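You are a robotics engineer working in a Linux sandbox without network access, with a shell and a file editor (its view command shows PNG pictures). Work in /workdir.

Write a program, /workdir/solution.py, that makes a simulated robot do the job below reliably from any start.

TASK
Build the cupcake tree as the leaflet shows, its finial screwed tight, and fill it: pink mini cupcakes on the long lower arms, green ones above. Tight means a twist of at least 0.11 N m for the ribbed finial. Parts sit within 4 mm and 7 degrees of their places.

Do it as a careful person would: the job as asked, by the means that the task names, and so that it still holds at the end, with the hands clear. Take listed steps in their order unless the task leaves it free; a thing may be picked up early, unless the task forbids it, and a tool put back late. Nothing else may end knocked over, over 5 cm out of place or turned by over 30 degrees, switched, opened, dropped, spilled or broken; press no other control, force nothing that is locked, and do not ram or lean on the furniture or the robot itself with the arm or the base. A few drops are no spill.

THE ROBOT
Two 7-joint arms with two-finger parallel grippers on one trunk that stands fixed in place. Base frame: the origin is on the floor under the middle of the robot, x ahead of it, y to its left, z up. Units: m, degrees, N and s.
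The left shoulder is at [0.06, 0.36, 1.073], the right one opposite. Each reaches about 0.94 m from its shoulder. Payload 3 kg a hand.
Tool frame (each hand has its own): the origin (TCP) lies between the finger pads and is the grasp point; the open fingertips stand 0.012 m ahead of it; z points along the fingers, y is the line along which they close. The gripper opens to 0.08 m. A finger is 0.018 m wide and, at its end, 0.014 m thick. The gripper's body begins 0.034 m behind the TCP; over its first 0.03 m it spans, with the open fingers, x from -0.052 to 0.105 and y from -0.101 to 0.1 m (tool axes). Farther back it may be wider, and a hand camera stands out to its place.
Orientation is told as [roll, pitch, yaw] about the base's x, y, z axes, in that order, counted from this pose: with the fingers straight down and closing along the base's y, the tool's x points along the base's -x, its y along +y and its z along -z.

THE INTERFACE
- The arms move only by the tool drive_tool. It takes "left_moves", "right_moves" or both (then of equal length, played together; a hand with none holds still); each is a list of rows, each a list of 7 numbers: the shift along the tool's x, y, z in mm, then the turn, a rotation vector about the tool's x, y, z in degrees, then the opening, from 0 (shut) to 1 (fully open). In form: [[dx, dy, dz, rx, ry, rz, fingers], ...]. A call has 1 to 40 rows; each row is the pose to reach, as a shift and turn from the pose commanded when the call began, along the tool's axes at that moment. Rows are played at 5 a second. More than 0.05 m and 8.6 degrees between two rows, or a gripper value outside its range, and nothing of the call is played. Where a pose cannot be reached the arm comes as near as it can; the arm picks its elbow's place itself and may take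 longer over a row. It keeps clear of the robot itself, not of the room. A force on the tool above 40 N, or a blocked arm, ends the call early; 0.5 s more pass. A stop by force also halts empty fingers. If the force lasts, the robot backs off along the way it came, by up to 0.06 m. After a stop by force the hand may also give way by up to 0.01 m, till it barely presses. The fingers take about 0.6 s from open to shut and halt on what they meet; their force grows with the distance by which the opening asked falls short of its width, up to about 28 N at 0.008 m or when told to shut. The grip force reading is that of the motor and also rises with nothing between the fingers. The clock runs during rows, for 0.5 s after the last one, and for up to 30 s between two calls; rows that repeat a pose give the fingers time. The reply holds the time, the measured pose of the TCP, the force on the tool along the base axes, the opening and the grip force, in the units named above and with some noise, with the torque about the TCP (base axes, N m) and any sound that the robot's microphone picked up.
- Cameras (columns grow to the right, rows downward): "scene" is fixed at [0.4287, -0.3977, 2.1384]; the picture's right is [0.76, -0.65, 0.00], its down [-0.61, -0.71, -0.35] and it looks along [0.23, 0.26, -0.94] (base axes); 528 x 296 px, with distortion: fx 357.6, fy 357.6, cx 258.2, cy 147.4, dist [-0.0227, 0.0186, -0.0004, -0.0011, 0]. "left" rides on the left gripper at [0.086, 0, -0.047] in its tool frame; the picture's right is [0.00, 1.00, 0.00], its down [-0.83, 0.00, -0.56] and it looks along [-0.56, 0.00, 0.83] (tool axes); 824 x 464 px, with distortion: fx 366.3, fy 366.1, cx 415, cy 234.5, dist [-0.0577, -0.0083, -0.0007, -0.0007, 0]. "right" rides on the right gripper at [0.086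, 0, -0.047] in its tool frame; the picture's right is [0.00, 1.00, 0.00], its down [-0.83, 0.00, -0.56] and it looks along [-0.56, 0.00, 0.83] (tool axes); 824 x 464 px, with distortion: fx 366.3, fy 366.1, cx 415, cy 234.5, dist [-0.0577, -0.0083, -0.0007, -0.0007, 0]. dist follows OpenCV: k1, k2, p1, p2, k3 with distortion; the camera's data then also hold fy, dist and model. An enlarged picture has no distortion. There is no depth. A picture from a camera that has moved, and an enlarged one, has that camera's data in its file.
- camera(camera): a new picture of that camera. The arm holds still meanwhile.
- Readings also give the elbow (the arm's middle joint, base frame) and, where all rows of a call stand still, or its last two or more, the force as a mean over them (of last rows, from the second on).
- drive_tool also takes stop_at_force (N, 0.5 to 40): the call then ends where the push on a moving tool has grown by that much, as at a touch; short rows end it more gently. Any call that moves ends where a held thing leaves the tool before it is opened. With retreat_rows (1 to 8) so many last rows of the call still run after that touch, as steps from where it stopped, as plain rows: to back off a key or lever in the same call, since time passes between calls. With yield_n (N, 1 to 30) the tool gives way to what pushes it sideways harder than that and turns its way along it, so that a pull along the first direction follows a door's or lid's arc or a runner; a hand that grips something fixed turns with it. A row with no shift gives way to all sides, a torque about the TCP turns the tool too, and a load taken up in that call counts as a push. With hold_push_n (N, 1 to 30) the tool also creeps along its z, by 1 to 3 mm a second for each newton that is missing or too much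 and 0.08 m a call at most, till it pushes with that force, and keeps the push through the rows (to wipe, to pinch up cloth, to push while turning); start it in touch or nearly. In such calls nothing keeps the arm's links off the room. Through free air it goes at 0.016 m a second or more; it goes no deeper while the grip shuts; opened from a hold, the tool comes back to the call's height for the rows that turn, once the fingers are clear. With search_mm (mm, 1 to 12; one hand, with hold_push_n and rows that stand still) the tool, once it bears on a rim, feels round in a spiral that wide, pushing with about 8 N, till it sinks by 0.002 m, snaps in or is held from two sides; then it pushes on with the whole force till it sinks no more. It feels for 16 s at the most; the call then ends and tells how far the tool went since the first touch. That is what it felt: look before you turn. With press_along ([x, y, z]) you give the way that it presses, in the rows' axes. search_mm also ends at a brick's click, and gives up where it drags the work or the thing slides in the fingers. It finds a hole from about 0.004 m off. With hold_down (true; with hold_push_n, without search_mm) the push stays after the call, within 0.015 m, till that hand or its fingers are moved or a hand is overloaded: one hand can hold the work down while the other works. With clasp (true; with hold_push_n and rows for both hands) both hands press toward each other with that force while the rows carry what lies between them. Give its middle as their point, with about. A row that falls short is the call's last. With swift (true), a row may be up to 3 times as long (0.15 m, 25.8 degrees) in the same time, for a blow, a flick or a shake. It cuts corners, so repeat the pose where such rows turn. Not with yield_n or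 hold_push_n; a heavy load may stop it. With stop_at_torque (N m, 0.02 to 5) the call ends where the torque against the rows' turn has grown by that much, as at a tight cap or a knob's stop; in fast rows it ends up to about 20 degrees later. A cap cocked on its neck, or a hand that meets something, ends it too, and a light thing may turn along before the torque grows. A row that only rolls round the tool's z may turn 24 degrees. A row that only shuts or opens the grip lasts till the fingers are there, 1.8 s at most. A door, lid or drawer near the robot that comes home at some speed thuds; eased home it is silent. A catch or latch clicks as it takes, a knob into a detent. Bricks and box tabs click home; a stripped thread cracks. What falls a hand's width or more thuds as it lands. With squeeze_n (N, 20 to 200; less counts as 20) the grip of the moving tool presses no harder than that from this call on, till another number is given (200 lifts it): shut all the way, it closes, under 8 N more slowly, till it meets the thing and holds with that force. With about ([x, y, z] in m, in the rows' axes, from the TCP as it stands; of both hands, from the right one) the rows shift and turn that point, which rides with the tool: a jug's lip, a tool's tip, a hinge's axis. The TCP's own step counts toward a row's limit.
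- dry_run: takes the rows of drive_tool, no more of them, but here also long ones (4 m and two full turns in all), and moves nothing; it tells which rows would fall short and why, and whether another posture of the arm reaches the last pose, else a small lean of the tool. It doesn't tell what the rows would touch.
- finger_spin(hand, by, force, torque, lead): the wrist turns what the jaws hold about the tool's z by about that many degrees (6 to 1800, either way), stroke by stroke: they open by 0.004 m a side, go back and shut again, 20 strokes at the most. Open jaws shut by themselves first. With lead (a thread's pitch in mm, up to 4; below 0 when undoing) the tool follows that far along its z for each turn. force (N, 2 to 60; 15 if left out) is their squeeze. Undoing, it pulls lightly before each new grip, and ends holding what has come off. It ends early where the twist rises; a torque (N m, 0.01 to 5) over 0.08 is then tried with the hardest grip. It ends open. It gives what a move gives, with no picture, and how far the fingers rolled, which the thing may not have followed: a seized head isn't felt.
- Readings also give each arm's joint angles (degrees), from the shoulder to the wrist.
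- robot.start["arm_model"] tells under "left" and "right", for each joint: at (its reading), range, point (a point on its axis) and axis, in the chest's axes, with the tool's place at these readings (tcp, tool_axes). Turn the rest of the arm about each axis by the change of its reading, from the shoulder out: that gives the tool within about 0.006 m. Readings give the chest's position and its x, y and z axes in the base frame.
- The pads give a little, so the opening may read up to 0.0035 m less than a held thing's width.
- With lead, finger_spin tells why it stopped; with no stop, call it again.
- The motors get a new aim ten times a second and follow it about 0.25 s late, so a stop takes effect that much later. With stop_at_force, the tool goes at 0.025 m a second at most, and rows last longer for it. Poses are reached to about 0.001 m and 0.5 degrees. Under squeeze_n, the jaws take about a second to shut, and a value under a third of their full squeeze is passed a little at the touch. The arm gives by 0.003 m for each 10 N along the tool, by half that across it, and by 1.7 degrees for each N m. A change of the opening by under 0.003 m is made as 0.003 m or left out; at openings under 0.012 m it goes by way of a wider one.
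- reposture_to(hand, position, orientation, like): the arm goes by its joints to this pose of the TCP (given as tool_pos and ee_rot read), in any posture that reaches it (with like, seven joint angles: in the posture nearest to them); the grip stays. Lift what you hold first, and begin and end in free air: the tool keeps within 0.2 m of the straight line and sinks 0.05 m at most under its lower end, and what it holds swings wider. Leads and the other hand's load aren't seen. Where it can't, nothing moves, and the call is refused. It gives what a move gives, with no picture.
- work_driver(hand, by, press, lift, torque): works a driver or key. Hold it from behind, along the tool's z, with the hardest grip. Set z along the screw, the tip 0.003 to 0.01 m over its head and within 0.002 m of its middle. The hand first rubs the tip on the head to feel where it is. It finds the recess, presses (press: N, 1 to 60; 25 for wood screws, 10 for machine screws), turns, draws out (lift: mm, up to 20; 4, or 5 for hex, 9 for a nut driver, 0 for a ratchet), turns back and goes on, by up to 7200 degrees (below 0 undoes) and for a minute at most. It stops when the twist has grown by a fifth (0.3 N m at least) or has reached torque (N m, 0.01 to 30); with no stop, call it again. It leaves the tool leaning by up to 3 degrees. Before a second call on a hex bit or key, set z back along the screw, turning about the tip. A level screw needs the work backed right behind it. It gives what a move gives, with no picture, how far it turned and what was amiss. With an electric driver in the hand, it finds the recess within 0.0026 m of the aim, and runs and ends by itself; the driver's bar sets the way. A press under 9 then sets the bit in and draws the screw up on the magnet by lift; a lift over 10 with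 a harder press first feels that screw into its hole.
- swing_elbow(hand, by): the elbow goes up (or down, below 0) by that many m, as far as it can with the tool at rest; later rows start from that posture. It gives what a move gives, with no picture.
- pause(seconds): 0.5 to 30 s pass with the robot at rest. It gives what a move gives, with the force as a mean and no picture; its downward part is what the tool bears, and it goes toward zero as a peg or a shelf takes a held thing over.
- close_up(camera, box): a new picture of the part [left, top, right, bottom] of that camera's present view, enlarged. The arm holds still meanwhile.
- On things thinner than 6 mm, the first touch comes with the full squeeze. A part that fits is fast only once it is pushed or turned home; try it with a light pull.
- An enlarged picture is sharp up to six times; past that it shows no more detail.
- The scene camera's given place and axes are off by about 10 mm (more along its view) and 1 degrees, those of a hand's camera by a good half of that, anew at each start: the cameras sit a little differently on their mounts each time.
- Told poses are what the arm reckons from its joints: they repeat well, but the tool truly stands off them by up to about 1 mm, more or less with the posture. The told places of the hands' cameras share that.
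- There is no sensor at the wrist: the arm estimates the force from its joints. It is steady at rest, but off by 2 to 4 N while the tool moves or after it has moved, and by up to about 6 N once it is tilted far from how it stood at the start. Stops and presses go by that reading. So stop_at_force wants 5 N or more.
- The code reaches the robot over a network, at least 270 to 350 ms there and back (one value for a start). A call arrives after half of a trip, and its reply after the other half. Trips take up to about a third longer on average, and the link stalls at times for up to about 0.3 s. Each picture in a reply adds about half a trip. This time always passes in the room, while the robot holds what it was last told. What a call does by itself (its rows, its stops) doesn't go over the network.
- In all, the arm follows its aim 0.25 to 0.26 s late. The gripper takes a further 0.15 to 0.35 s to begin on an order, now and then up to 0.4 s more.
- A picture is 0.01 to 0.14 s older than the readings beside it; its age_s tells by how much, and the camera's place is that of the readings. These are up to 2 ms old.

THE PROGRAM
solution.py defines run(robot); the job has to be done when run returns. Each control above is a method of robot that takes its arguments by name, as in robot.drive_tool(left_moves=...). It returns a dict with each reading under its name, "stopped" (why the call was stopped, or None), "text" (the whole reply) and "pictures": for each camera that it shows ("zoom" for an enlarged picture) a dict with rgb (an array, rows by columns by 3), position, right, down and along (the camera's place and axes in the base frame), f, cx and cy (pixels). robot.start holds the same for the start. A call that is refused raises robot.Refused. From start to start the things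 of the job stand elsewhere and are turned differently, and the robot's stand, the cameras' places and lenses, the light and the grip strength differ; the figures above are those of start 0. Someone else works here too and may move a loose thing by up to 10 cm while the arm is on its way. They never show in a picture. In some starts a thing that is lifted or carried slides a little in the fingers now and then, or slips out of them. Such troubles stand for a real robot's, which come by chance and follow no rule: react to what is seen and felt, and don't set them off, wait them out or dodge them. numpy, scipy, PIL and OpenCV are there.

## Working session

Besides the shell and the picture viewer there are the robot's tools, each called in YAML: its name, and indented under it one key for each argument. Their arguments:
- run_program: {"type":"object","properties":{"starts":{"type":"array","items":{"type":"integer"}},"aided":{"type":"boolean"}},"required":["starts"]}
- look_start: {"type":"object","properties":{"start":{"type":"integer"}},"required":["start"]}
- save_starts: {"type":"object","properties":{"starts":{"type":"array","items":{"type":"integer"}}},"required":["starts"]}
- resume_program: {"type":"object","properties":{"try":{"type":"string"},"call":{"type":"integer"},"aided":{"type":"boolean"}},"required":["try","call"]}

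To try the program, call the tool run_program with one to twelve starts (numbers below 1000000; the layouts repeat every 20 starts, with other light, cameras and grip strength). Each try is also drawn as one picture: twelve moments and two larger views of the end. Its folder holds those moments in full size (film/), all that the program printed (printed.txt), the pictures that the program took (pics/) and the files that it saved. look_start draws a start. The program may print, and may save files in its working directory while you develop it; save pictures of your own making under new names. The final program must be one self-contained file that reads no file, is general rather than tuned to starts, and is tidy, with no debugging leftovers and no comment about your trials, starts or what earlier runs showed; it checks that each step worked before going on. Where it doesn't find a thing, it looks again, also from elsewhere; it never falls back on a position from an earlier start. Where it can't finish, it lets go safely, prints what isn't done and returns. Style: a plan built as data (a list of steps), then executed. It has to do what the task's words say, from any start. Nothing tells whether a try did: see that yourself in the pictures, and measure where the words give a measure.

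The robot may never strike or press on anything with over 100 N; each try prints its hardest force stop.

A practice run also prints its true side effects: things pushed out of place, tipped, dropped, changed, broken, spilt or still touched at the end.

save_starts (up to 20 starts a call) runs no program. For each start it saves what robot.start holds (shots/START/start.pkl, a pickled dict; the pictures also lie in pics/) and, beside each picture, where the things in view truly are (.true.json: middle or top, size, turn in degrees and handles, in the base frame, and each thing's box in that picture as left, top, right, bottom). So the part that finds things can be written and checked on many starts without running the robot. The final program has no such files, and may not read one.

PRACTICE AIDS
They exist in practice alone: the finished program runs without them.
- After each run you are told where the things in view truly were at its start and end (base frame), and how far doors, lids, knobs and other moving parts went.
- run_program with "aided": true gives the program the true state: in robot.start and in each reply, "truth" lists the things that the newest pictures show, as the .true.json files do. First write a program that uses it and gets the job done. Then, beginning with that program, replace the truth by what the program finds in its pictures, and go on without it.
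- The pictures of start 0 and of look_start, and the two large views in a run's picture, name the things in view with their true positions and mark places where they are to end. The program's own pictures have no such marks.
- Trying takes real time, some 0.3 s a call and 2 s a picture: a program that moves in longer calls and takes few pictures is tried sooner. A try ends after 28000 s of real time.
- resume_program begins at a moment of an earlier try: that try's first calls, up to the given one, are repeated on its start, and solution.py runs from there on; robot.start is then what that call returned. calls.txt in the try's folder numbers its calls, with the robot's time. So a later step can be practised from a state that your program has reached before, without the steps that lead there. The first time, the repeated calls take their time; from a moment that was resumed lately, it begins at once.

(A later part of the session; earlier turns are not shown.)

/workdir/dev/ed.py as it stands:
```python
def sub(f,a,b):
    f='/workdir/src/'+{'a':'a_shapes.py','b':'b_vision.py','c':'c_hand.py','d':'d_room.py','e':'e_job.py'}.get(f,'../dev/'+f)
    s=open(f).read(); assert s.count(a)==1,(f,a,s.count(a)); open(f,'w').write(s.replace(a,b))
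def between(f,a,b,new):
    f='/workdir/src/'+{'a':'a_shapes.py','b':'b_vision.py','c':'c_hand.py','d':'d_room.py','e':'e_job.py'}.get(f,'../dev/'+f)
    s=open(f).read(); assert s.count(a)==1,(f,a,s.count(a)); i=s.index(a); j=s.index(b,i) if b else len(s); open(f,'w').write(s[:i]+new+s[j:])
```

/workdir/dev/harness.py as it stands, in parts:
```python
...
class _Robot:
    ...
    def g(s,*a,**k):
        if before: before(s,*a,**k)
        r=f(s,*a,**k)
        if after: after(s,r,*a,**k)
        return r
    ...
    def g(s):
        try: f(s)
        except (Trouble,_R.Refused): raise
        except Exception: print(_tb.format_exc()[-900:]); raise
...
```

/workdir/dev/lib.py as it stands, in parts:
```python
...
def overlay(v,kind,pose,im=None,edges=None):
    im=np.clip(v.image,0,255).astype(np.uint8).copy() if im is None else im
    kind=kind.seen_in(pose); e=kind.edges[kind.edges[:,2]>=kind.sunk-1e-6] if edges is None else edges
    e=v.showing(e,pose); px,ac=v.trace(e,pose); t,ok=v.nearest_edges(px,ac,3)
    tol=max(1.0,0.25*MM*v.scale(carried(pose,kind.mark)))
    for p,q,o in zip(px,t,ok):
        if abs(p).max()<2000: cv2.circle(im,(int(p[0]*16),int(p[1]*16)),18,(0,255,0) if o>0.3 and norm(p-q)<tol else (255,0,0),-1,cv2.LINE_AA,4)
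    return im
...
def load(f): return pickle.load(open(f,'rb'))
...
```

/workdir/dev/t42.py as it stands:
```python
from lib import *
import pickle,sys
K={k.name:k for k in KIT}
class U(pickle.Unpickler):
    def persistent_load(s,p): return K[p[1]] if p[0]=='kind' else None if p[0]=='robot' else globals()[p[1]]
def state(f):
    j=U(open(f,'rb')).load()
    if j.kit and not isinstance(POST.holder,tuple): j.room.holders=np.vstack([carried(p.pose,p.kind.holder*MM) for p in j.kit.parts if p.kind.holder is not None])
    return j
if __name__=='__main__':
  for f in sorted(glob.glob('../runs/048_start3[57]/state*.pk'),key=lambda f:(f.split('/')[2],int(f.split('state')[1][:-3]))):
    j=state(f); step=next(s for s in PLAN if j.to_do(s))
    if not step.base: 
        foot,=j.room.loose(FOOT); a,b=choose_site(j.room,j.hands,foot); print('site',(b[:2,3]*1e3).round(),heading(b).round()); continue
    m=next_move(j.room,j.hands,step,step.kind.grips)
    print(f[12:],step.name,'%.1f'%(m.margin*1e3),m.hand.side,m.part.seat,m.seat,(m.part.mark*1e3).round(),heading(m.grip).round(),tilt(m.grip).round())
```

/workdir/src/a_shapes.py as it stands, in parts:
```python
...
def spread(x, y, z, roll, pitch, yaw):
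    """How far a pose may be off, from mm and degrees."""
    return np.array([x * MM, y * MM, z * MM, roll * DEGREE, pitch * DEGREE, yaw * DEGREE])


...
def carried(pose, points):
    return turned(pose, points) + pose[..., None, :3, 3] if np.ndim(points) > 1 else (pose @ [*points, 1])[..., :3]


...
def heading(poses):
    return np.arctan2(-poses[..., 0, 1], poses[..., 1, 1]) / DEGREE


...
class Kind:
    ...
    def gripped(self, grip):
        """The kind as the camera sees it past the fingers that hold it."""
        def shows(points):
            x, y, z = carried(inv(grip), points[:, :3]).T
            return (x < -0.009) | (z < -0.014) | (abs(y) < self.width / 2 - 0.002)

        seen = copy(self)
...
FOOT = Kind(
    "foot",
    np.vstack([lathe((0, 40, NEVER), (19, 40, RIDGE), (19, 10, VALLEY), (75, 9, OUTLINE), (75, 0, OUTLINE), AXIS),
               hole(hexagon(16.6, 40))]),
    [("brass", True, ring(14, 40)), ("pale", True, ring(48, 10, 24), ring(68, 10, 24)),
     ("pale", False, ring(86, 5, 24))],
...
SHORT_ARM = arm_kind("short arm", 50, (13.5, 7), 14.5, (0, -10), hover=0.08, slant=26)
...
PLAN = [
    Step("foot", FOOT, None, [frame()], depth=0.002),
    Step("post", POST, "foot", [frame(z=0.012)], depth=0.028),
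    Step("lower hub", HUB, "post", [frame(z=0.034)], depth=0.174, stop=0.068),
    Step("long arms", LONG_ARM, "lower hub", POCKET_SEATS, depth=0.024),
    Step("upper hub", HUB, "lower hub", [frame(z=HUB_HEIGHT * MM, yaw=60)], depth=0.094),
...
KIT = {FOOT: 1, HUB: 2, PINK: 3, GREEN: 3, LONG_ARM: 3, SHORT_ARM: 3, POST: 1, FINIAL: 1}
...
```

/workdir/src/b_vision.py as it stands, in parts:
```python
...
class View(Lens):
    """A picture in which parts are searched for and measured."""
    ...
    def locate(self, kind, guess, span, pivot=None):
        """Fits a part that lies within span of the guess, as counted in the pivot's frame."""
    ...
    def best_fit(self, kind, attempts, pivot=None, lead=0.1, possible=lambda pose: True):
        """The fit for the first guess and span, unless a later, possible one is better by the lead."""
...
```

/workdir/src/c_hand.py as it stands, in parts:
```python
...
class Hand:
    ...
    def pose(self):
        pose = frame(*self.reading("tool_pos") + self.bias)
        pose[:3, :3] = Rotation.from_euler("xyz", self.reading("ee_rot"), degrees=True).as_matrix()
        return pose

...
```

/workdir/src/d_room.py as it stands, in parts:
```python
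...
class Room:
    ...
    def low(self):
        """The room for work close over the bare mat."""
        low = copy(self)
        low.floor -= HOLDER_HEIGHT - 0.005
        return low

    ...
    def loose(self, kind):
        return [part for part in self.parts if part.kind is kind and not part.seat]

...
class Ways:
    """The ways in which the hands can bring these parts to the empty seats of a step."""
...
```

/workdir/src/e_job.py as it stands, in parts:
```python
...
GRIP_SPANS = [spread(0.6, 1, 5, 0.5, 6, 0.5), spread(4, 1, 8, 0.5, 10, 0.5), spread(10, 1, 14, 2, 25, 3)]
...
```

View /tmp/m.png

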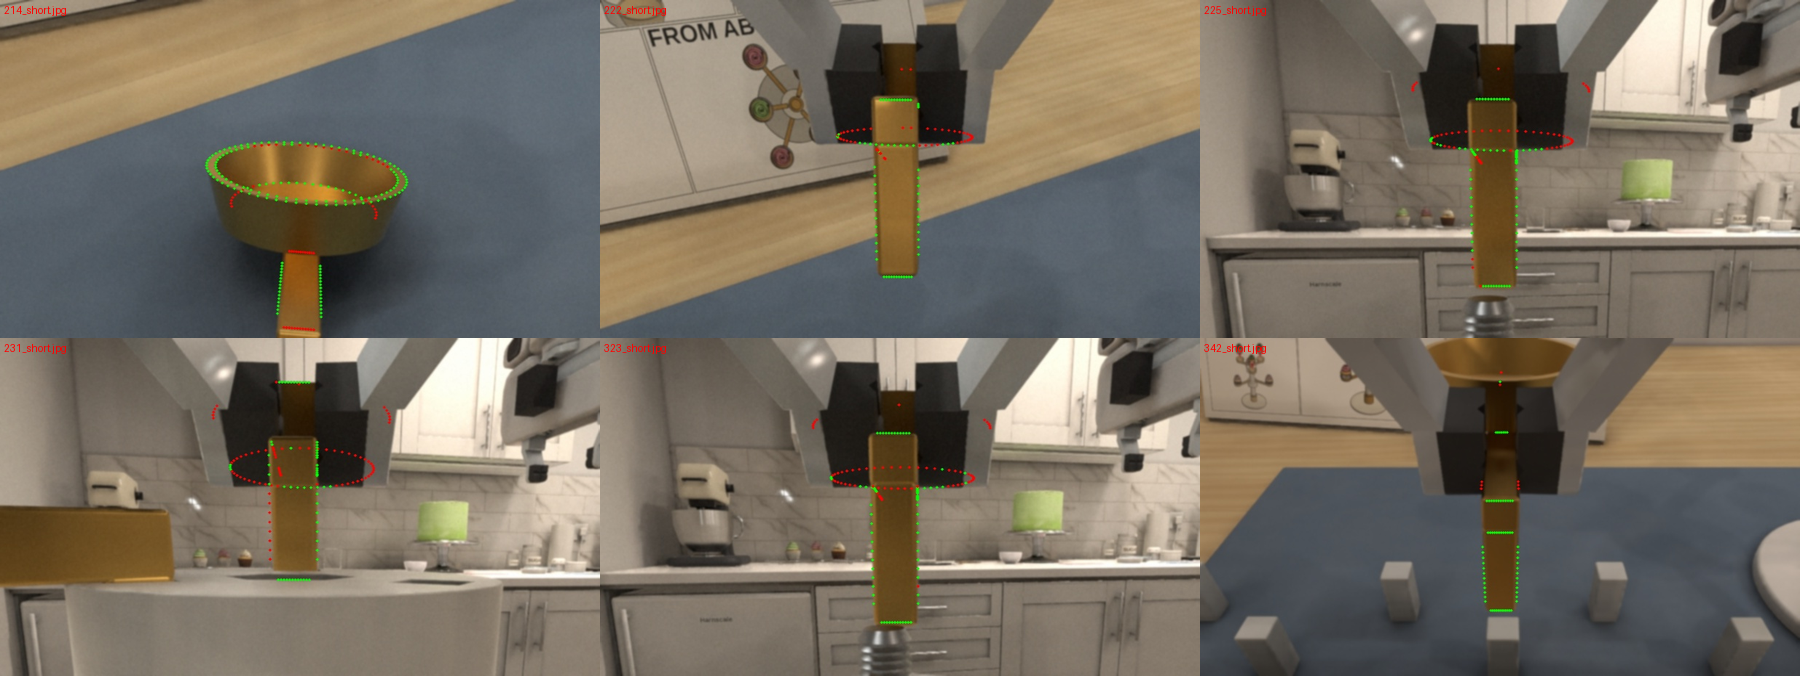

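```bash
cd /workdir/dev; cat > t66.py <<'E'
from t42 import *
for run,ns in (('063_start44',(186,222,259,320,342,345)),):
  for n in ns:
    d=load('../runs/%s/%d_short.pkl'%(run,n)); v=View(d['pic'],d['fix'],d['white']); kind=SHORT_ARM; pose=d['pivot']; grip=inv(d['guess'])@pose
    fit=v.best_fit(kind.gripped(grip),[(d['guess'],s) for s in GRIP_SPANS],pose,lead=.25); g=inv(fit.pose)@pose
    print(n,'planned',(grip[:3,3]*1e3).round(1),np.degrees(np.arcsin(grip[2,0])).round(1),'fit',(g[:3,3]*1e3).round(1),np.degrees(np.arcsin(g[2,0])).round(1),'e%.2f c%.2f n%d'%fit[1:],'peg tip in hand',(carried(inv(g),np.array((0,0,-.024)))*1e3).round(1))
    cv2.imwrite('/tmp/r_%d.jpg'%n,overlay(v,kind.gripped(grip),fit.pose,edges=kind.gripped(grip).edges)[...,::-1])
n=[(k.name,sum(len(k.gripped(g).edges) for g in k.grips),sum(len(c[2]) for g in k.grips for c in k.gripped(g).colours)) for k in KIT if k is not FOOT]; print(n)
E
python3 t66.py; PYTHONPATH=. python3 - <<'E'
from ed import *
sub('a','''            return (x < -0.009) | (z < -0.014) | (abs(y) < self.width / 2 - 0.002)
''','''            behind = (x > 0.009) & (abs(y) > self.width / 2 + 0.002) & (z > -0.021 - 0.8 * x)
            return (x < -0.009) | (z < -0.014) & ~behind | (abs(y) < self.width / 2 - 0.002)
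''')
E
python3 t66.py
```

```text
186 planned [13.3  0.3 12.8] 35.1 fit [11.2 -0.1 15. ] 42.6 e0.54 c0.56 n120 peg tip in hand [-34.7   0.1 -21.1]
222 planned [13.2 -0.6 12.3] 35.3 fit [10.3 -0.1 14.5] 42.4 e0.60 c0.56 n117 peg tip in hand [-33.5   0.1 -21.5]
259 planned [13.6 -0.4 12.8] 34.9 fit [10.8 -0.3 15. ] 42.0 e0.45 c0.61 n118 peg tip in hand [-34.1   0.2 -21.8]
320 planned [13.4  0.  12.2] 34.9 fit [10.2 -0.2 14.6] 42.5 e0.60 c0.56 n114 peg tip in hand [-33.5  -0.1 -21.6]
342 planned [13.  -0.2 14.1] 10.1 fit [13.  -0.2 14.7] 9.2 e0.83 c1.00 n76 peg tip in hand [-19.    0.1 -36.1]
345 planned [13.  -0.2 14.1] 10.1 fit [13.1 -0.1 14.7] 9.3 e0.78 c1.00 n76 peg tip in hand [-19.2  -0.  -36. ]
[('hub', 21168, 2760), ('pink cupcake', 179246, 9168), ('green cupcake', 179246, 9168), ('long arm', 1082, 212), ('short arm', 1000, 142), ('post', 8244, 828), ('finial', 5040, 1020)]
186 planned [13.3  0.3 12.8] 35.1 fit [11.2 -0.1 15. ] 42.6 e0.69 c0.88 n72 peg tip in hand [-34.7   0.1 -21.1]
222 planned [13.2 -0.6 12.3] 35.3 fit [10.3 -0.  14.5] 42.3 e0.78 c0.88 n71 peg tip in hand [-33.5   0.2 -21.5]
259 planned [13.6 -0.4 12.8] 34.9 fit [ 9.5 -0.  15. ] 42.8 e0.83 c1.00 n70 peg tip in hand [-33.5   0.5 -22.2]
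320 planned [13.4  0.  12.2] 34.9 fit [10.4 -0.1 14.4] 41.7 e0.85 c0.88 n68 peg tip in hand [-33.3  -0.1 -21.8]
342 planned [13.  -0.2 14.1] 10.1 fit [13.  -0.2 14.7] 9.2 e0.83 c1.00 n76 peg tip in hand [-19.    0.1 -36.1]
345 planned [13.  -0.2 14.1] 10.1 fit [13.1 -0.1 14.7] 9.3 e0.78 c1.00 n76 peg tip in hand [-19.2  -0.  -36. ]
[('hub', 21168, 2760), ('pink cupcake', 179246, 9168), ('green cupcake', 179246, 9168), ('long arm', 1082, 212), ('short arm', 984, 142), ('post', 8244, 828), ('finial', 5040, 1020)]
```

```bash
cd /workdir/dev; cat > t67.py <<'E'
from t42 import *
for n in (186,222,259,320):
  for sp in (spread(.6,1,5,.5,.3,.5),spread(1.5,1,5,.5,.3,.5),spread(3,1,5,.5,6,.5)):
    d=load('../runs/063_start44/%d_short.pkl'%n); v=View(d['pic'],d['fix'],d['white']); kind=SHORT_ARM; pose=d['pivot']; grip=inv(d['guess'])@pose
    fit=v.locate(kind.gripped(grip),d['guess'],sp,pose); g=inv(fit.pose)@pose
    print(n,'fit',(g[:3,3]*1e3).round(1),np.degrees(np.arcsin(g[2,0])).round(1),'e%.2f c%.2f n%d'%fit[1:],'tip',(carried(inv(g),np.array((0,0,-.024)))*1e3).round(1))
j=state('../runs/063_start44/state209.pk'); step=PLAN[5]
p=max(j.room.loose(SHORT_ARM),key=lambda p:p.pose[0,3])
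for nm,room,G in (('plain',j.room,SHORT_ARM.grips),('more',j.room.low(),SHORT_ARM.more_grips)):
    w=Ways(room,j.hands,step,[p],G); h=j.hands[0]
    for k,g in enumerate(G[:30]): print(nm,'yaw %.0f lean %.0f'%(heading(g),w.leans[k]),'pick %.1f'%(w.picks[p,h][k]*1e3),['%.1f'%(w.places[s,h][k]*1e3) for s in w.seats])
E
python3 t67.py
```

```text
186 fit [13.  -0.2 13.6] 35.1 e0.77 c0.76 n84 tip [-32.3   0.3 -23.3]
186 fit [14.  -0.2 13.3] 35.1 e0.71 c0.76 n84 tip [-32.9   0.2 -22.5]
186 fit [11.2 -0.1 15. ] 42.6 e0.69 c0.88 n72 tip [-34.7   0.1 -21.1]
222 fit [13.2 -0.1 12.9] 35.3 e0.74 c0.76 n83 tip [-32.1   0.2 -22.5]
222 fit [13.3 -0.1 12.9] 35.3 e0.74 c0.76 n83 tip [-32.1   0.2 -22.4]
222 fit [10.1 -0.1 14.5] 42.3 e0.80 c0.88 n71 tip [-33.4   0.2 -21.6]
259 fit [13.3 -0.2 13.3] 34.9 e0.74 c0.76 n82 tip [-32.3   0.3 -22.9]
259 fit [13.4 -0.2 13.3] 34.9 e0.76 c0.76 n82 tip [-32.3   0.3 -22.9]
259 fit [ 9.6 -0.3 15. ] 42.8 e0.72 c0.88 n70 tip [-33.5   0.3 -22.2]
320 fit [13.3 -0.1 12.9] 34.9 e0.76 c0.76 n80 tip [-32.   -0.  -22.6]
320 fit [13.4 -0.1 12.9] 34.9 e0.76 c0.76 n80 tip [-32.1  -0.  -22.6]
320 fit [ 9.9 -0.1 14.6] 42.4 e0.84 c0.88 n68 tip [-33.3  -0.1 -21.8]
plain yaw 0 lean -0 pick -74.7 ['7.0', '-38.7']
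plain yaw 0 lean 10 pick -35.1 ['-32.6', '-24.5']
plain yaw 180 lean -0 pick -74.7 ['7.0', '-38.7']
plain yaw 180 lean -10 pick -35.1 ['-32.6', '-24.5']
more yaw 0 lean 35 pick 4.1 ['-127.9', '4.7']
more yaw 180 lean 35 pick -210.7 ['-0.4', '-94.9']
more yaw 0 lean 30 pick 2.6 ['-109.7', '1.4']
more yaw 180 lean 30 pick -192.5 ['1.6', '-87.4']
more yaw 0 lean 25 pick 2.6 ['-90.8', '-4.5']
more yaw 180 lean 25 pick -173.6 ['5.3', '-79.5']
more yaw 0 lean 20 pick 1.6 ['-71.5', '-10.7']
more yaw 180 lean 20 pick -154.3 ['9.4', '-71.4']
more yaw 0 lean 15 pick -16.1 ['-51.9', '-17.2']
more yaw 180 lean 15 pick -134.5 ['10.5', '-63.2']
more yaw 0 lean 10 pick -34.5 ['-32.1', '-24.0']
more yaw 180 lean 10 pick -114.5 ['10.6', '-54.8']
more yaw 0 lean 5 pick -54.0 ['-12.2', '-31.0']
more yaw 180 lean 5 pick -94.3 ['10.6', '-46.5']
more yaw 0 lean -0 pick -74.1 ['7.5', '-38.2']
more yaw 180 lean -0 pick -74.1 ['7.5', '-38.2']
more yaw 0 lean -5 pick -94.3 ['10.6', '-46.5']
more yaw 180 lean -5 pick -54.0 ['-12.2', '-31.0']
more yaw 0 lean -10 pick -114.5 ['10.6', '-54.8']
more yaw 180 lean -10 pick -34.5 ['-32.1', '-24.0']
more yaw 0 lean -15 pick -134.5 ['10.5', '-63.2']
more yaw 180 lean -15 pick -16.1 ['-51.9', '-17.2']
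more yaw 0 lean -20 pick -154.3 ['9.4', '-71.4']
more yaw 180 lean -20 pick 1.6 ['-71.5', '-10.7']
more yaw 0 lean -25 pick -173.6 ['5.3', '-79.5']
more yaw 180 lean -25 pick 2.6 ['-90.8', '-5.1']
more yaw 0 lean -30 pick -192.5 ['1.6', '-87.4']
more yaw 180 lean -30 pick 2.6 ['-109.7', '-5.6']
more yaw 0 lean -35 pick -210.7 ['0.2', '-94.9']
more yaw 180 lean -35 pick 4.1 ['-127.9', '-6.1']
```

```bash
cd /workdir; grep -n "GRIP_SPANS" -r src; grep -n "def measure_grip" -A60 src/e_job.py
```

```text
src/e_job.py:10:GRIP_SPANS = [spread(0.6, 1, 5, 0.5, 6, 0.5), spread(4, 1, 8, 0.5, 10, 0.5), spread(10, 1, 14, 2, 25, 3)]
src/e_job.py:150:        attempts = [(pose @ inv(hand.grip), span) for span in GRIP_SPANS]
145:    def measure_grip(self, hand, least_slide=0.0):
146-        """Finds how the load sits between the jaws."""
147-        kind = hand.load.kind
148-        view = hand.close_up(carried(hand.pose @ inv(hand.grip), kind.mark), kind.size + 0.008)
149-        pose = view.told @ inv(CAMERA)
150-        attempts = [(pose @ inv(hand.grip), span) for span in GRIP_SPANS]
151-        fit = view.best_fit(kind.gripped(hand.grip), attempts, pose, lead=0.25)
152-        if not fit.good:
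153-            raise Trouble(f"the {kind.name} does not sit in the {hand.side} hand as it should")
154-        if gap(pose, fit.pose @ hand.grip) > least_slide:
155-            hand.grip = inv(fit.pose) @ pose
156-
157-    # -- handling
158-
159-    def pick(self, hand, part, grip, lift):
160-        """Picks the part up, unless a close look shows that another grip should be chosen."""
161-        kind, expected = part.kind, part.pose
162-        hand.opening = kind.opening
163-        self.travel(hand, raised(part.pose @ grip, kind.hover))
164-        self.measure(hand, part)
165-        self.check_neighbours(hand, part)
166-        if gap(expected, part.pose) > 0.008 and self.room.margin(hand, part.pose @ grip[None])[0] < TIGHT:
167-            return False
168-        over = raised(part.pose @ grip, kind.hover)
169-        if gap(hand.aim, over) > 0.012:
170-            self.travel(hand, over)
171-        hand.settle(raised(over, -0.015))
172-        if not hand.approach(part.pose @ grip, force=6 if kind.soft else 8):
173-            hand.go(over)
174-            raise Trouble(f"the {hand.side} hand met something over the {kind.name}")
175-        if kind.soft:
176-            hand.pinch(kind.width)
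177-        else:
178-            hand.set_jaws(0.0)
179-        hand.load, hand.grip, hand.source, part.seat = part, inv(part.pose) @ hand.pose, hand.pose, None
180-        if not -0.003 < hand.width - kind.width < 0.0045:
181-            self.release(hand)
182-            raise Trouble(f"the {hand.side} hand did not get hold of the {kind.name}")
183-        hand.go(raised(hand.aim, lift), stride=0.012)
184-        return True
185-
186-    def release(self, hand, back=0.0):
187-        kind, hand.load = hand.load.kind, None
188-        hand.set_jaws(kind.opening)
189-        if back:
190-            hand.go(hand.aim @ frame(z=back))
191-        hand.go(hand.drawn_in(raised(hand.aim, kind.hover), -0.005))
192-
193-    def lower(self, hand, seat, depth, stop):
194-        """Feels the load down along the seat's axis, and tells whether it got there."""
195-        def height():
196-            return (inv(seat) @ hand.pose @ inv(hand.grip))[2, 3]
197-
198-        soft = hand.load.kind.soft
199-        goal = stop if stop or soft else -SLIDE
200-        for force in (6, 9, 12):
201-            before = height()
202-            touched = hand.feel(hand.aim @ inv(hand.grip) @ frame(z=goal - before) @ hand.grip, force)
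203-            if height() < stop + FELT_HOME:
204-                return touched or goal == stop
205-            if soft or height() > min(before - MM, depth - 0.002):
```

```bash
cd /workdir; grep -n "def best_fit" -A40 src/b_vision.py; sed -n 1,30p src/e_job.py; grep -n "def spread" -A8 src/*.py; cat dev/t67.py; ls dev; cat dev/build.py
```

```text
206:    def best_fit(self, kind, attempts, pivot=None, lead=0.1, possible=lambda pose: True):
207-        """The fit for the first guess and span, unless a later, possible one is better by the lead."""
208-        best = self.locate(kind, *attempts[0], pivot)
209-        if best.good and best.edges >= kind.clear and tilt(best.pose) < TOPPLED:
210-            return best
211-        for guess, span in attempts[1:]:
212-            fit = self.locate(kind, guess, span, pivot)
213-            if fit.beats(best, lead) and possible(fit.pose):
214-                best = fit
215-        return best
216-
217-    def shows(self, part):
218-        """Whether the part is seen where it is thought to be."""
219-        fit = self.locate(part.kind, part.pose, spread(5, 5, 2, 1, 1, 5))
220-        return fit.good and fit.colours > 0.7 and norm(carried(fit.pose, part.kind.mark) - part.mark) < 0.005
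221-
222-    def without(self, parts):
223-        """The view with the colours of these parts blotted out."""
224-        blots = np.zeros(self.image.shape[:2], np.uint8)
225-        for part in parts:
226-            outline = cv2.convexHull(np.clip(self.project(part.points), -2000, 2000).astype(np.int32))
227-            cv2.polylines(cv2.fillConvexPoly(blots, outline, 1), [outline], True, 1, 4)
228-        view = copy(self)
229-        view.masks = {colour: mask & (blots == 0) for colour, mask in self.masks.items()}
230-        return view
231-
232-    def spots(self, colour, heights):
233-        """A random point at each height that has this colour in the picture."""
234-        pixels = np.argwhere(self.masks[colour])[:, ::-1]
235-        if not len(pixels):
236-            return np.zeros((0, 3))
237-        return self.on_plane(pixels[self.random.integers(len(pixels), size=len(heights))], heights)
238-
239-    def search(self, kind, count, floor, floor_span, known=()):
240-        """Fits of about count parts that stand on the mat where no known part is seen."""
241-        colour, _, (key, *_) = kind.colours[0]
242-        heights = floor + kind.rest + key[2] + self.random.uniform(-floor_span, floor_span, 12000)
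243-        places = self.without(known).spots(colour, heights)
244-        if not len(places):
245-            return []
246-        poses = self.scattered(places, 0) @ frame(*-key)
# ---------------------------------------------------------------- the job

LOOKOUTS = [(0.66, 0.22, 1.05), (0.7, 0.34, 1.05), (0.72, 0.15, 1.06), (0.56, 0.3, 1.08)]  # x, |y|, z
LOOKOUT_PITCH = 12
TABLE_HEIGHT, TABLE_SPAN = 0.78, 0.15  # where the mat is looked for
# The hand's yaw and pitch, and where it has the target: ahead, aside and below
CALIBRATION_VIEWS = [(0, 0, 0.04, 0, 0.16), (0, 18, 0, 0, 0.09), (55, 0, 0.02, 0.04, 0.1), (0, -12, 0.03, -0.04, 0.09),
                     (-60, -8, -0.02, 0, 0.07), (-115, 8, 0.02, 0, 0.08), (-170, 0, -0.03, 0, 0.12)]
PART_SPANS = [spread(3, 3, 1, 1, 1, 4), spread(7, 7, 2, 1, 1, 8)]
GRIP_SPANS = [spread(0.6, 1, 5, 0.5, 6, 0.5), spread(4, 1, 8, 0.5, 10, 0.5), spread(10, 1, 14, 2, 25, 3)]
# Where a part is tried next if it does not go in: mm, mm and degrees from its seat
TRIES = [(0, 0, 0), (0, 0, 0), (1.4, 0, 3), (-1.4, 0, -3), (0, 1.4, -3), (0, -1.4, 3)]
SLIDE = 0.008  # how far a part may slide between the fingers without its showing
HOLDER_DEPTH = 0.03
SETBACKS_IN_A_ROW, MOVES_PER_STEP = 5, 12


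class Job:
    def __init__(self, robot):
        self.hands = [Hand(robot, side) for side in ("left", "right")]
        self.room = Room()
        self.kit = None  # the room as it was first seen
        self.views = []  # of the last survey

    # -- moving

    def travel(self, hand, pose):
        if gap(hand.aim, pose) > MM:
            hand.follow(self.room.route(hand, pose))

src/a_shapes.py:57:def spread(x, y, z, roll, pitch, yaw):
src/a_shapes.py-58-    """How far a pose may be off, from mm and degrees."""
src/a_shapes.py-59-    return np.array([x * MM, y * MM, z * MM, roll * DEGREE, pitch * DEGREE, yaw * DEGREE])
src/a_shapes.py-60-
src/a_shapes.py-61-
src/a_shapes.py-62-def turned(pose, vectors):
src/a_shapes.py-63-    return vectors @ np.swapaxes(pose[..., :3, :3], -1, -2)
src/a_shapes.py-64-
src/a_shapes.py-65-
from t42 import *
for n in (186,222,259,320):
  for sp in (spread(.6,1,5,.5,.3,.5),spread(1.5,1,5,.5,.3,.5),spread(3,1,5,.5,6,.5)):
    d=load('../runs/063_start44/%d_short.pkl'%n); v=View(d['pic'],d['fix'],d['white']); kind=SHORT_ARM; pose=d['pivot']; grip=inv(d['guess'])@pose
    fit=v.locate(kind.gripped(grip),d['guess'],sp,pose); g=inv(fit.pose)@pose
    print(n,'fit',(g[:3,3]*1e3).round(1),np.degrees(np.arcsin(g[2,0])).round(1),'e%.2f c%.2f n%d'%fit[1:],'tip',(carried(inv(g),np.array((0,0,-.024)))*1e3).round(1))
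j=state('../runs/063_start44/state209.pk'); step=PLAN[5]
p=max(j.room.loose(SHORT_ARM),key=lambda p:p.pose[0,3])
for nm,room,G in (('plain',j.room,SHORT_ARM.grips),('more',j.room.low(),SHORT_ARM.more_grips)):
    w=Ways(room,j.hands,step,[p],G); h=j.hands[0]
    for k,g in enumerate(G[:30]): print(nm,'yaw %.0f lean %.0f'%(heading(g),w.leans[k]),'pick %.1f'%(w.picks[p,h][k]*1e3),['%.1f'%(w.places[s,h][k]*1e3) for s in w.seats])
__pycache__
after.py
askew.py
base.py
bot.py
build.py
c1.py
c2.py
c3.py
c4.py
col.py
drop.py
e1.py
ed.py
exp1.py
exp2.py
exp3.py
exp4.py
geo.py
grid.py
harness.py
inj.sh
inject.py
lib.py
mixed.py
mont.py
rig.py
slip.py
t1.py
t10.py
t11.py
t12.py
t13.py
t14.py
t15.py
t16.py
t17.py
t18.py
t19.py
t2.py
t20.py
t21.py
t22.py
t23.py
t24.py
t25.py
t26.py
t27.py
t28.py
t29.py
t3.py
t30.py
t31.py
t32.py
t33.py
t34.py
t35.py
t36.py
t37.py
t38.py
t39.py
t4.py
t40.py
t41.py
t42.py
t43.py
t44.py
t45.py
t46.py
t47.py
t48.py
t49.py
t5.py
t50.py
t51.py
t52.py
t53.py
t54.py
t6.py
t60.py
t61.py
t62.py
t63.py
t64.py
t65.py
t66.py
t67.py
t7.py
t8.py
t9.py
tip.py
tumble.py
vis.py
import sys,glob
src=''.join(open(f).read() for f in sorted(glob.glob('/workdir/src/?_*.py')))
a=sys.argv[1:]
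if a and a[0]=='final': open('/workdir/solution.py','w').write(src); print(len(src.split('\n')),'lines'); sys.exit()
res=(a[0],int(a[1])) if len(a)>1 else None
open('/workdir/solution.py','w').write(src+'\n\nRESUME=%r; STOP=%r\n'%(res,None)+open('/workdir/dev/harness.py').read())
```

```bash
cd /workdir; diff -u old/src_059/a_shapes.py src/a_shapes.py; diff -u old/src_059/b_vision.py src/b_vision.py; diff -u old/src_059/c_hand.py src/c_hand.py; diff -u old/src_059/d_room.py src/d_room.py; diff -u old/src_059/e_job.py src/e_job.py
```

```text
--- old/src_059/a_shapes.py	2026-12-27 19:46:49.173428001 +0000
+++ src/a_shapes.py	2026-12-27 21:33:18.292266061 +0000
@@ -9,6 +9,7 @@
 from contextlib import suppress
 from copy import copy
 from dataclasses import dataclass
+from functools import partial
 from itertools import dropwhile, permutations, product
 from typing import NamedTuple
 
@@ -175,10 +176,10 @@
 
 
 class Righting(NamedTuple):
-    """How a part that lies on its side or its head is stood up."""
+    """How a part that lies on its side or its head is turned about the line of the jaws."""
     point: tuple    # where the jaws take it
     setback: float  # how far the TCP stays behind that point
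-    tilts: tuple    # at which it is let go, the best first; from over TOPPLED it only drops onto its side
+    tilts: tuple    # at which it is let go, the best first; from over ROLLED_OVER it only drops onto its side
 
 
 @dataclass(eq=False)
@@ -198,6 +199,8 @@
     soft: bool = False
     more_grips: np.ndarray = None  # a wider choice, for a part that has fallen or been moved
     holder: np.ndarray = None  # points of what it stands on in the kit
+    skeleton: np.ndarray = None  # points inside it
+    beneath: np.ndarray = None  # more edges, which show when it lies
     tilts: tuple = ()   # how it may be pitched when it has fallen; the first is how it stands on the bare mat
     righting: Righting = None
     certain: tuple = (0.35, 0.85)  # how well edges and colours must agree where it is searched for
@@ -215,6 +218,15 @@
     def rolls(self):
         return self.symmetry < 30
 
+    def seen_in(self, pose):
+        """The kind as a camera sees it in that pose."""
+        if self.skeleton is None or tilt(pose) < TOPPLED:
+            return self
+        seen = copy(self)
+        seen.edges, seen.sunk = np.r_[self.edges, self.beneath], -np.inf
+        seen.colours = [("brass", True, self.skeleton * MM)]
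+        return seen
+
     def upsets(self, pose):
         """Guesses and spans for a part that was taken to have this pose, but may have turned or tipped."""
         if not self.tilts:
@@ -232,10 +244,28 @@
         return [(guesses[0], spread(9, 9, 12, 1, 1, 8))] + [(guess, spread(8, 9, 12, 14, 10, 8)) for guess in guesses]
 
     def squared(self, pose):
-        """The pose in which a banked arm is gripped: the hand follows a third of the bank, the jaws undo the rest."""
-        if self.rolls or not self.tilts or abs(bank(pose)) > STEEPEST_BANK:
+        """The pose in which a banked arm is gripped by two faces of its bar.
+
+        The hand follows a third of their slant, and the jaws undo the rest.
+        """
+        if self.rolls or not self.tilts or abs(bank(pose)) > UPSIDE_DOWN:
             return pose
-        return pose @ frame(z=0.004) @ banked(-2 / 3 * bank(pose)) @ frame(z=-0.004)
+        return pose @ frame(z=0.004) @ banked(-2 / 3 * wrapped(bank(pose), 90)) @ frame(z=-0.004)
+
+    def rightings(self, pose):
+        """The ways to stand up a part that lies, the best first: how it is let go, from how high, and the grips."""
+        if not self.rolls and abs(bank(pose)) < UPSIDE_DOWN:
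+            side = np.sign(bank(pose))
+            holds = [frame(x, 0, 0.004) @ banked(-90 * side) @ grip @ frame(z=0.0085)
+                     for x in np.arange(0.015, self.mark[0] - 0.032, 0.01)
+                     for grip in grips((0, 0, 0), (0, 180), range(-35, 36, 5))]
+            return [(frame(pitch=pitch) @ banked(side * angle), 0.03, holds) for angle in (42, 50) for pitch in (20, 8)]
+        point, setback, tilts = self.righting
+        level = np.arctan2(-pose[2, 1], -pose[2, 0]) / DEGREE  # the spin with which the jaws are level
+        return [(frame(pitch=tipped) @ frame(yaw=-spin), 0.0,
+                 [frame(*point, spin, -lean - tipped) @ frame(z=setback, yaw=turn)
+                  for turn, lean in product((0, 180), range(-10, 51, 6))])
+                for spin, tipped in product((level, level + 15, level - 15) if self.rolls else (90, -90), tilts)]
 
     def stood(self, pose, floor):
         """The pose that the part drops into when it is let go nearly upright on the mat."""
@@ -246,7 +276,8 @@
         """The kind as the camera sees it past the fingers that hold it."""
         def shows(points):
             x, y, z = carried(inv(grip), points[:, :3]).T
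-            return (x < -0.009) | (z < -0.014) | (abs(y) < self.width / 2 - 0.002)
+            behind = (x > 0.009) & (abs(y) > self.width / 2 + 0.002) & (z > -0.021 - 0.8 * x)
+            return (x < -0.009) | (z < -0.014) & ~behind | (abs(y) < self.width / 2 - 0.002)
 
         seen = copy(self)
         seen.edges, seen.sunk = self.edges[shows(self.edges)], -np.inf
@@ -259,8 +290,7 @@
 AXIS = (0, 0, NEVER)
 POCKET_RADIUS, HUB_HEIGHT, CUP_FLOOR = 21, 80, 11.2
 SQUEEZED = 0.96  # how wide a soft part is between the jaws
-TOPPLED = 40     # the tilt from which a part lies on its side
-STEEPEST_BANK = 58  # of an arm that is still gripped by its bar
+TOPPLED, ROLLED_OVER, UPSIDE_DOWN = 40, 60, 135  # tilts
 
 FOOT = Kind(
     "foot",
@@ -312,12 +342,18 @@
                ("brass", False, block(along[:5], (-11, 11), [6]))]
     rack = np.r_[block((-12, 0, 12), range(-24, 25, 8), (0, -15)),
                  block((length - 6, length + 6), (-6, 6), (8, -5, -18))]
+    beneath = np.r_[flanks(23.6, 20.3, 19.5, 8, 1) + np.eye(13)[0] * length * MM, peg[peg[:, 2] < -0.0235],
+                    line(*block((length - 25, length + 3), [-4], [0]), -UP, np.array([0, -1, 0]), RIDGE, 2),
+                    line(*block((length - 25, length + 3), [4], [0]), -UP, np.array([0, 1, 0]), RIDGE, 2)]
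+    skeleton = np.r_[ring(21, 18, x=length), ring(16, 10, 6, x=length),
+                     block(np.linspace(0, length - 26, 11), [0], [4]), block([0], [0], range(-21, 0, 3))]
     hold = holds[0], 0, height
     return Kind(name, edges, colours, mark=(length, 0, 20.3), size=0.035, symmetry=360,
                 grips=np.r_[grips(hold, [0], leans), grips(hold, [180], -np.array(leans))], holder=rack,
                 more_grips=np.vstack([grips((x, 0, height - 2), (0, 180), range(-35, 36, 5)) for x in holds]),
-                opening=0.018, width=0.0072, rest=0.03, hover=hover, tilts=(slant, 8, 22, 36, 50),
-                righting=Righting((0, 0, -0.0165), 0.008, (28, 90, 102)), certain=(0.48, 0.85))
+                opening=0.018, width=0.0072, rest=0.03, hover=hover, tilts=(slant, 8, 22, 36, 50), skeleton=skeleton,
+                beneath=beneath,
+                righting=Righting((0, 0, -0.0165), 0.008, (76, 90, 102)), certain=(0.48, 0.85))
 
 
 LONG_ARM = arm_kind("long arm", 90, (48, 38, 28, 18), 12.5, (0, 5), hover=0.055, slant=16)
--- old/src_059/b_vision.py	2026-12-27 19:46:49.173358621 +0000
+++ src/b_vision.py	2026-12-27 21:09:21.372597861 +0000
@@ -6,7 +6,8 @@
            ("green", -0.19, -0.46), ("wood", 0.13, -0.26), ("wood", 0.19, -0.36), ("paper", 0.32, -0.17),
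            ("brass", 0.22, -0.62), ("brass", 0.08, -0.5), ("brass", 0.0, -0.36), ("brass", 0.4, -1.0)]
 BLUR_STEP = 1.5
-FARTHEST = 0.93  # how far ahead a part can be reached
+FARTHEST = 0.93       # how far ahead a part can be reached
+FALLEN_HEIGHT = 0.08  # how high over the mat a fallen part is looked for
 
 
 def tints(image):
@@ -163,6 +164,7 @@
     def locate(self, kind, guess, span, pivot=None):
         """Fits a part that lies within span of the guess, as counted in the pivot's frame."""
         pivot = guess @ frame(*kind.mark) if pivot is None else pivot
+        kind = kind.seen_in(guess)
         edges = kind.edges[kind.edges[:, 2] >= kind.sunk - 1e-6]
         scale = self.scale(carried(guess, kind.mark))
 
@@ -201,14 +203,14 @@
         on_edge = strength @ (abs(misfit(shares)) < max(1.0, 0.25 * MM * scale))
         return Fit(posed(shares), on_edge / in_view, self.colour_scores(kind, posed(shares))[0], in_view)
 
-    def best_fit(self, kind, attempts, pivot=None, lead=0.1, floor=-np.inf):
-        """The fit for the first guess and span, unless a later one over the floor is better by the lead."""
+    def best_fit(self, kind, attempts, pivot=None, lead=0.1, possible=lambda pose: True):
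+        """The fit for the first guess and span, unless a later, possible one is better by the lead."""
         best = self.locate(kind, *attempts[0], pivot)
         if best.good and best.edges >= kind.clear and tilt(best.pose) < TOPPLED:
             return best
         for guess, span in attempts[1:]:
             fit = self.locate(kind, guess, span, pivot)
-            if fit.beats(best, lead) and carried(fit.pose, kind.hull)[:, 2].min() > floor - 0.007:
+            if fit.beats(best, lead) and possible(fit.pose):
                 best = fit
         return best
 
@@ -284,33 +286,70 @@
     return parts[len(known):]
 
 
+def tumbled(kind, steps, floor, pitches):
+    """The poses for rows of a place of the part's mark and its roll, pitch and yaw."""
+    steps[:, 2] = np.clip(steps[:, 2], floor, floor + FALLEN_HEIGHT)
+    steps[:, 4] = np.clip(steps[:, 4], *pitches)
+    poses = motion(steps * (1, 1, 1, 0, 0, 0))
+    poses[:, :3, :3] = Rotation.from_euler("xyz", steps[:, 3:]).as_matrix()
+    return poses @ frame(*-kind.mark)
+
+
+def first_guesses(views, kind, floor, roll, pitches, random):
+    """Rows for tumbled poses, wherever the views show the part's colours."""
+    places = np.vstack([view.spots(colour, floor + random.uniform(0, FALLEN_HEIGHT, 2000))
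+                        for view in views for colour, *_ in kind.colours[:1] + kind.underside[:1]])
+    places = places[places[:, 0] < FARTHEST]
+    return np.c_[places, random.uniform((-roll, pitches[0], -np.pi), (roll, pitches[1], np.pi), (len(places), 3))]
+
+
 def find_fallen(views, kind, floor, known):
-    """The part of this kind that lies askew, if the colours of all the views together show one."""
+    """The round part that lies askew, if the colours of all the views together show one."""
+    span, pitches = spread(15, 15, 15, 10, 25, 90), (kind.tilts[1] * DEGREE, kind.tilts[-1] * DEGREE)
     views, random = [view.without(known) for view in views], np.random.default_rng(0)
-    span, pitches = spread(15, 15, 15, 10, 25, 90), [pitch * DEGREE for pitch in kind.tilts if pitch]
-
-    def posed(trials):
-        steps = trials * span
-        steps[:, 2] = np.clip(steps[:, 2], floor, floor + 0.06)
-        steps[:, 4] = np.clip(steps[:, 4], min(pitches), max(pitches))
-        poses = motion(steps * (1, 1, 1, 0, 0, 0))
-        poses[:, :3, :3] = Rotation.from_euler("xyz", steps[:, 3:]).as_matrix()
-        return poses @ frame(*-kind.mark)
 
     def rate(trials, _=0):
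-        poses = posed(trials)
+        poses = tumbled(kind, trials * span, floor, pitches)
         return np.mean([view.colour_scores(kind, poses).prod(0) * view.inside(view.project(carried(poses, kind.mark)))
                         for view in views], 0) / (1 + 0.1 * trials[:, 3] ** 2)
 
-    places = np.vstack([view.spots(colour, floor + random.uniform(0, 0.06, 2000))
-                        for view in views for colour, *_ in kind.colours[:1] + kind.underside[:1]])
-    places = places[places[:, 0] < FARTHEST]
-    if not len(places):
+    guesses = first_guesses(views, kind, floor, span[3], pitches, random) / span
+    if not len(guesses):
         return []
-    angles = random.uniform((-span[3], min(pitches), -np.pi), (span[3], max(pitches), np.pi), (len(places), 3))
-    best = evolve(rate, np.c_[places, angles] / span, random)
+    best = evolve(rate, guesses, random)
     best = evolve(rate, best + random.uniform(-1, 1, (3000, 6)) * (1, 1, 1, 1, 1, 2), random)[None]
-    return [Part(kind, pose) for pose in posed(best)[rate(best) > 0.15]]
+    return [Part(kind, pose) for pose in tumbled(kind, best * span, floor, pitches)[rate(best) > 0.15]]
+
+
+def find_fallen_arm(views, kind, floor, known):
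+    """The arm that lies any way up, if its skeleton falls on brass in all the views.
+
+    Brass where a known part is seen counts half.
+    """
+    span, pitches, random = spread(15, 15, 15, 45, 20, 45), (-35 * DEGREE, 55 * DEGREE), np.random.default_rng(0)
+    views = [view.without(parts) for parts in (known, []) for view in views]
+    to_brass = [cv2.distanceTransform(np.uint8(~view.masks["brass"]), cv2.DIST_L2, 3) for view in views]
+
+    def rate(trials, level=8):
+        points, near, seen = carried(tumbled(kind, trials * span, floor, pitches), kind.skeleton * MM), 0, 0
+        for view, distances in zip(views, to_brass):
+            pixels = view.project(points)
+            near += np.exp(-view.at(distances, pixels) / (1 + 8 * 0.6 ** level)) * view.inside(pixels)
+            seen += view.inside(pixels)
+        lowest, highest = np.quantile(points[..., 2] - floor, (0, 1), axis=1)
+        aloft = np.maximum(lowest - 0.006, 0) + np.maximum(highest - 0.06, 0)
+        return (near / np.maximum(seen, 4)).mean(1) * (lowest > -0.005) - 2 * aloft
+
+    def best_near(middle, reach):
+        return evolve(rate, middle + random.uniform(-1, 1, (1500, 6)) * reach, random)
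+
+    guesses = first_guesses(views[:len(views) // 2], kind, floor, np.pi, pitches, random) / span
+    if not len(guesses):
+        return []
+    cup = evolve(rate, guesses, random)[:3]
+    options = np.array([best_near((*cup, 0, 0.5, yaw), (2, 2, 2.5, 4, 2, 0.5)) for yaw in range(8)])
+    best = best_near(options[rate(options).argmax()], (0.3, 0.3, 0.3, 4, 0.5, 0.2))[None]
+    return [Part(kind, pose) for pose in tumbled(kind, best * span, floor, pitches)[rate(best) > 0.55]]
 
 
 def adjust_camera(sightings, part):
--- old/src_059/d_room.py	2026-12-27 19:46:49.173411591 +0000
+++ src/d_room.py	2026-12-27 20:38:05.206446517 +0000
@@ -74,6 +74,12 @@
                  for spot in self.open_spots(kit, part)[:10] for turn in range(0, 360, 360 if kind.rolls else 45)]
         return [site for site in sites if around.query(carried(site, kind.hull)[:, :2])[0].min() > 0.02]
 
+    def admits(self, part, pose):
+        """Whether the part could have this pose: not in the mat, and not where another loose part is."""
+        moved = Part(part.kind, pose)
+        return moved.points[:, 2].min() > self.floor - 0.007 and all(
+            norm(other.mark - moved.mark) > 0.015 for other in self.parts if other is not part and not other.seat)
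+
     def loose(self, kind):
         return [part for part in self.parts if part.kind is kind and not part.seat]
 
@@ -260,32 +266,30 @@
 
 
 def plan_righting(room, kit, hands, part):
-    """The hand, the grip and the free site on the mat for standing up a part, if there is room.
+    """The hand, the grip and the free site over the mat for standing up a part, if there is room.
 
-    The hand leans one way to take the part and the other way to put it down.
+    The hand leans one way to take the part and the other way to let it go.
     """
     kind, spots = part.kind, room.open_spots(kit, part)
-    around, middle = cKDTree(room.cloud(part)[:, :2]), frame(x=-kind.mark[0] / 2)
+    around = cKDTree(room.cloud(part)[:, :2])
 
     def ease(hand, poses, steep):
         return np.minimum(room.ease(hand, part, poses), AMPLE) - 0.0002 * np.maximum(tilt(poses) - steep, 0)
 
-    level = np.arctan2(-part.pose[2, 1], -part.pose[2, 0]) / DEGREE  # the spin with which the jaws are level
-    spins = (level, level + 15, level - 15) if kind.rolls else (90, -90)
-    for spin, tipped in product(spins, kind.righting.tilts if len(spots) else []):
-        options, attitude = [], frame(pitch=tipped) @ frame(yaw=-spin) @ middle
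+    for attitude, drop, grips in kind.rightings(part.pose) if len(spots) else []:
+        options, attitude = [], attitude @ frame(x=-kind.mark[0] / 2)
         height = 0.002 - carried(attitude, kind.hull)[:, 2].min()
         for hand in hands:
             hand.opening = kind.opening
             sites = np.array([frame(*spot + height * UP, hand.bearing(frame(*spot)) + aside) @ attitude
-                              for spot in spots for aside in (60, -60, 90, -90, 120, -120, 30, -30, 0)])
+                              for spot in spots for aside in (60, -60, 90, -90, 120, -120, 30, -30, 0, 150, -150, 180)])
             costs = 1e-5 * np.arange(len(sites)) + (around.query(carried(sites, kind.hull)[..., :2])[0].min(1) < 0.02)
-            for turn, lean in product((0, 180), range(-10, 51, 6)):
-                grip = frame(*kind.righting.point, spin, -lean - tipped) @ frame(z=kind.righting.setback, yaw=turn)
-                taking, = ease(hand, part.pose @ grip[None], steep=25)
+            takings = ease(hand, part.pose @ np.array(grips), steep=25)
+            for grip, taking in sorted(zip(grips, takings), key=lambda pair: -pair[1])[:24]:
                 if taking > 0:
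-                    scores = np.minimum(taking, ease(hand, sites @ grip, steep=40)) - costs
-                    options.append((scores.max(), hand, grip, sites[scores.argmax()]))
+                    lift = np.clip(room.floor + 0.012 - carried(sites[0] @ grip, BODY_CORNERS)[:, 2].min(), 0, drop)
+                    scores = np.minimum(taking, ease(hand, raised(sites, lift) @ grip, steep=40)) - costs - 0.1 * lift
+                    options.append((scores.max(), hand, grip, raised(sites[scores.argmax()], lift)))
         if any(score > 0 for score, *_ in options):
             return max(options, key=lambda option: option[0])[1:]
     return None
--- old/src_059/e_job.py	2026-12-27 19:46:49.173443131 +0000
+++ src/e_job.py	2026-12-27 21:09:21.373168140 +0000
@@ -93,7 +93,7 @@
             for _ in range(2):
                 attempts = [(part.pose, span) for span in spans] + ([] if part.seat else kind.upsets(part.pose))
                 radius = max(kind.size, kind.mark[0] if part.lies else 0) + 0.004
-                fit = hand.close_up(part.mark, radius).best_fit(kind, attempts, floor=self.room.floor)
+                fit = hand.close_up(part.mark, radius).best_fit(kind, attempts, possible=partial(self.room.admits, part))
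                 if not fit.good:
                     break
                 before, part.pose = part.mark, kind.squared(fit.pose)
@@ -138,7 +138,8 @@
                     self.confirm(Part(kind, room.seats(step)[number][1]))
             room.note_seated(step)
         if kind.tilts and lacking(kind, room.parts):
-            for part in find_fallen(self.views, kind, room.floor, room.parts):
+            find = find_fallen if kind.rolls else find_fallen_arm
+            for part in find(self.views, kind, room.floor, room.parts):
                 self.confirm(part)
 
     def measure_grip(self, hand, least_slide=0.0):
@@ -255,7 +256,7 @@
         if self.pick(hand, part, grip, kind.hover):
             self.travel(hand, raised(site @ hand.grip, kind.hover))
             hand.approach(site @ hand.grip, force=6)
-            part.pose = site if tilt(site) > TOPPLED else kind.stood(site, self.room.floor)
+            part.pose = site if tilt(site) > ROLLED_OVER else kind.stood(site, self.room.floor)
             self.release(hand, back=0.02)
             self.measure(hand, part, hand.bearing(site))
 
```

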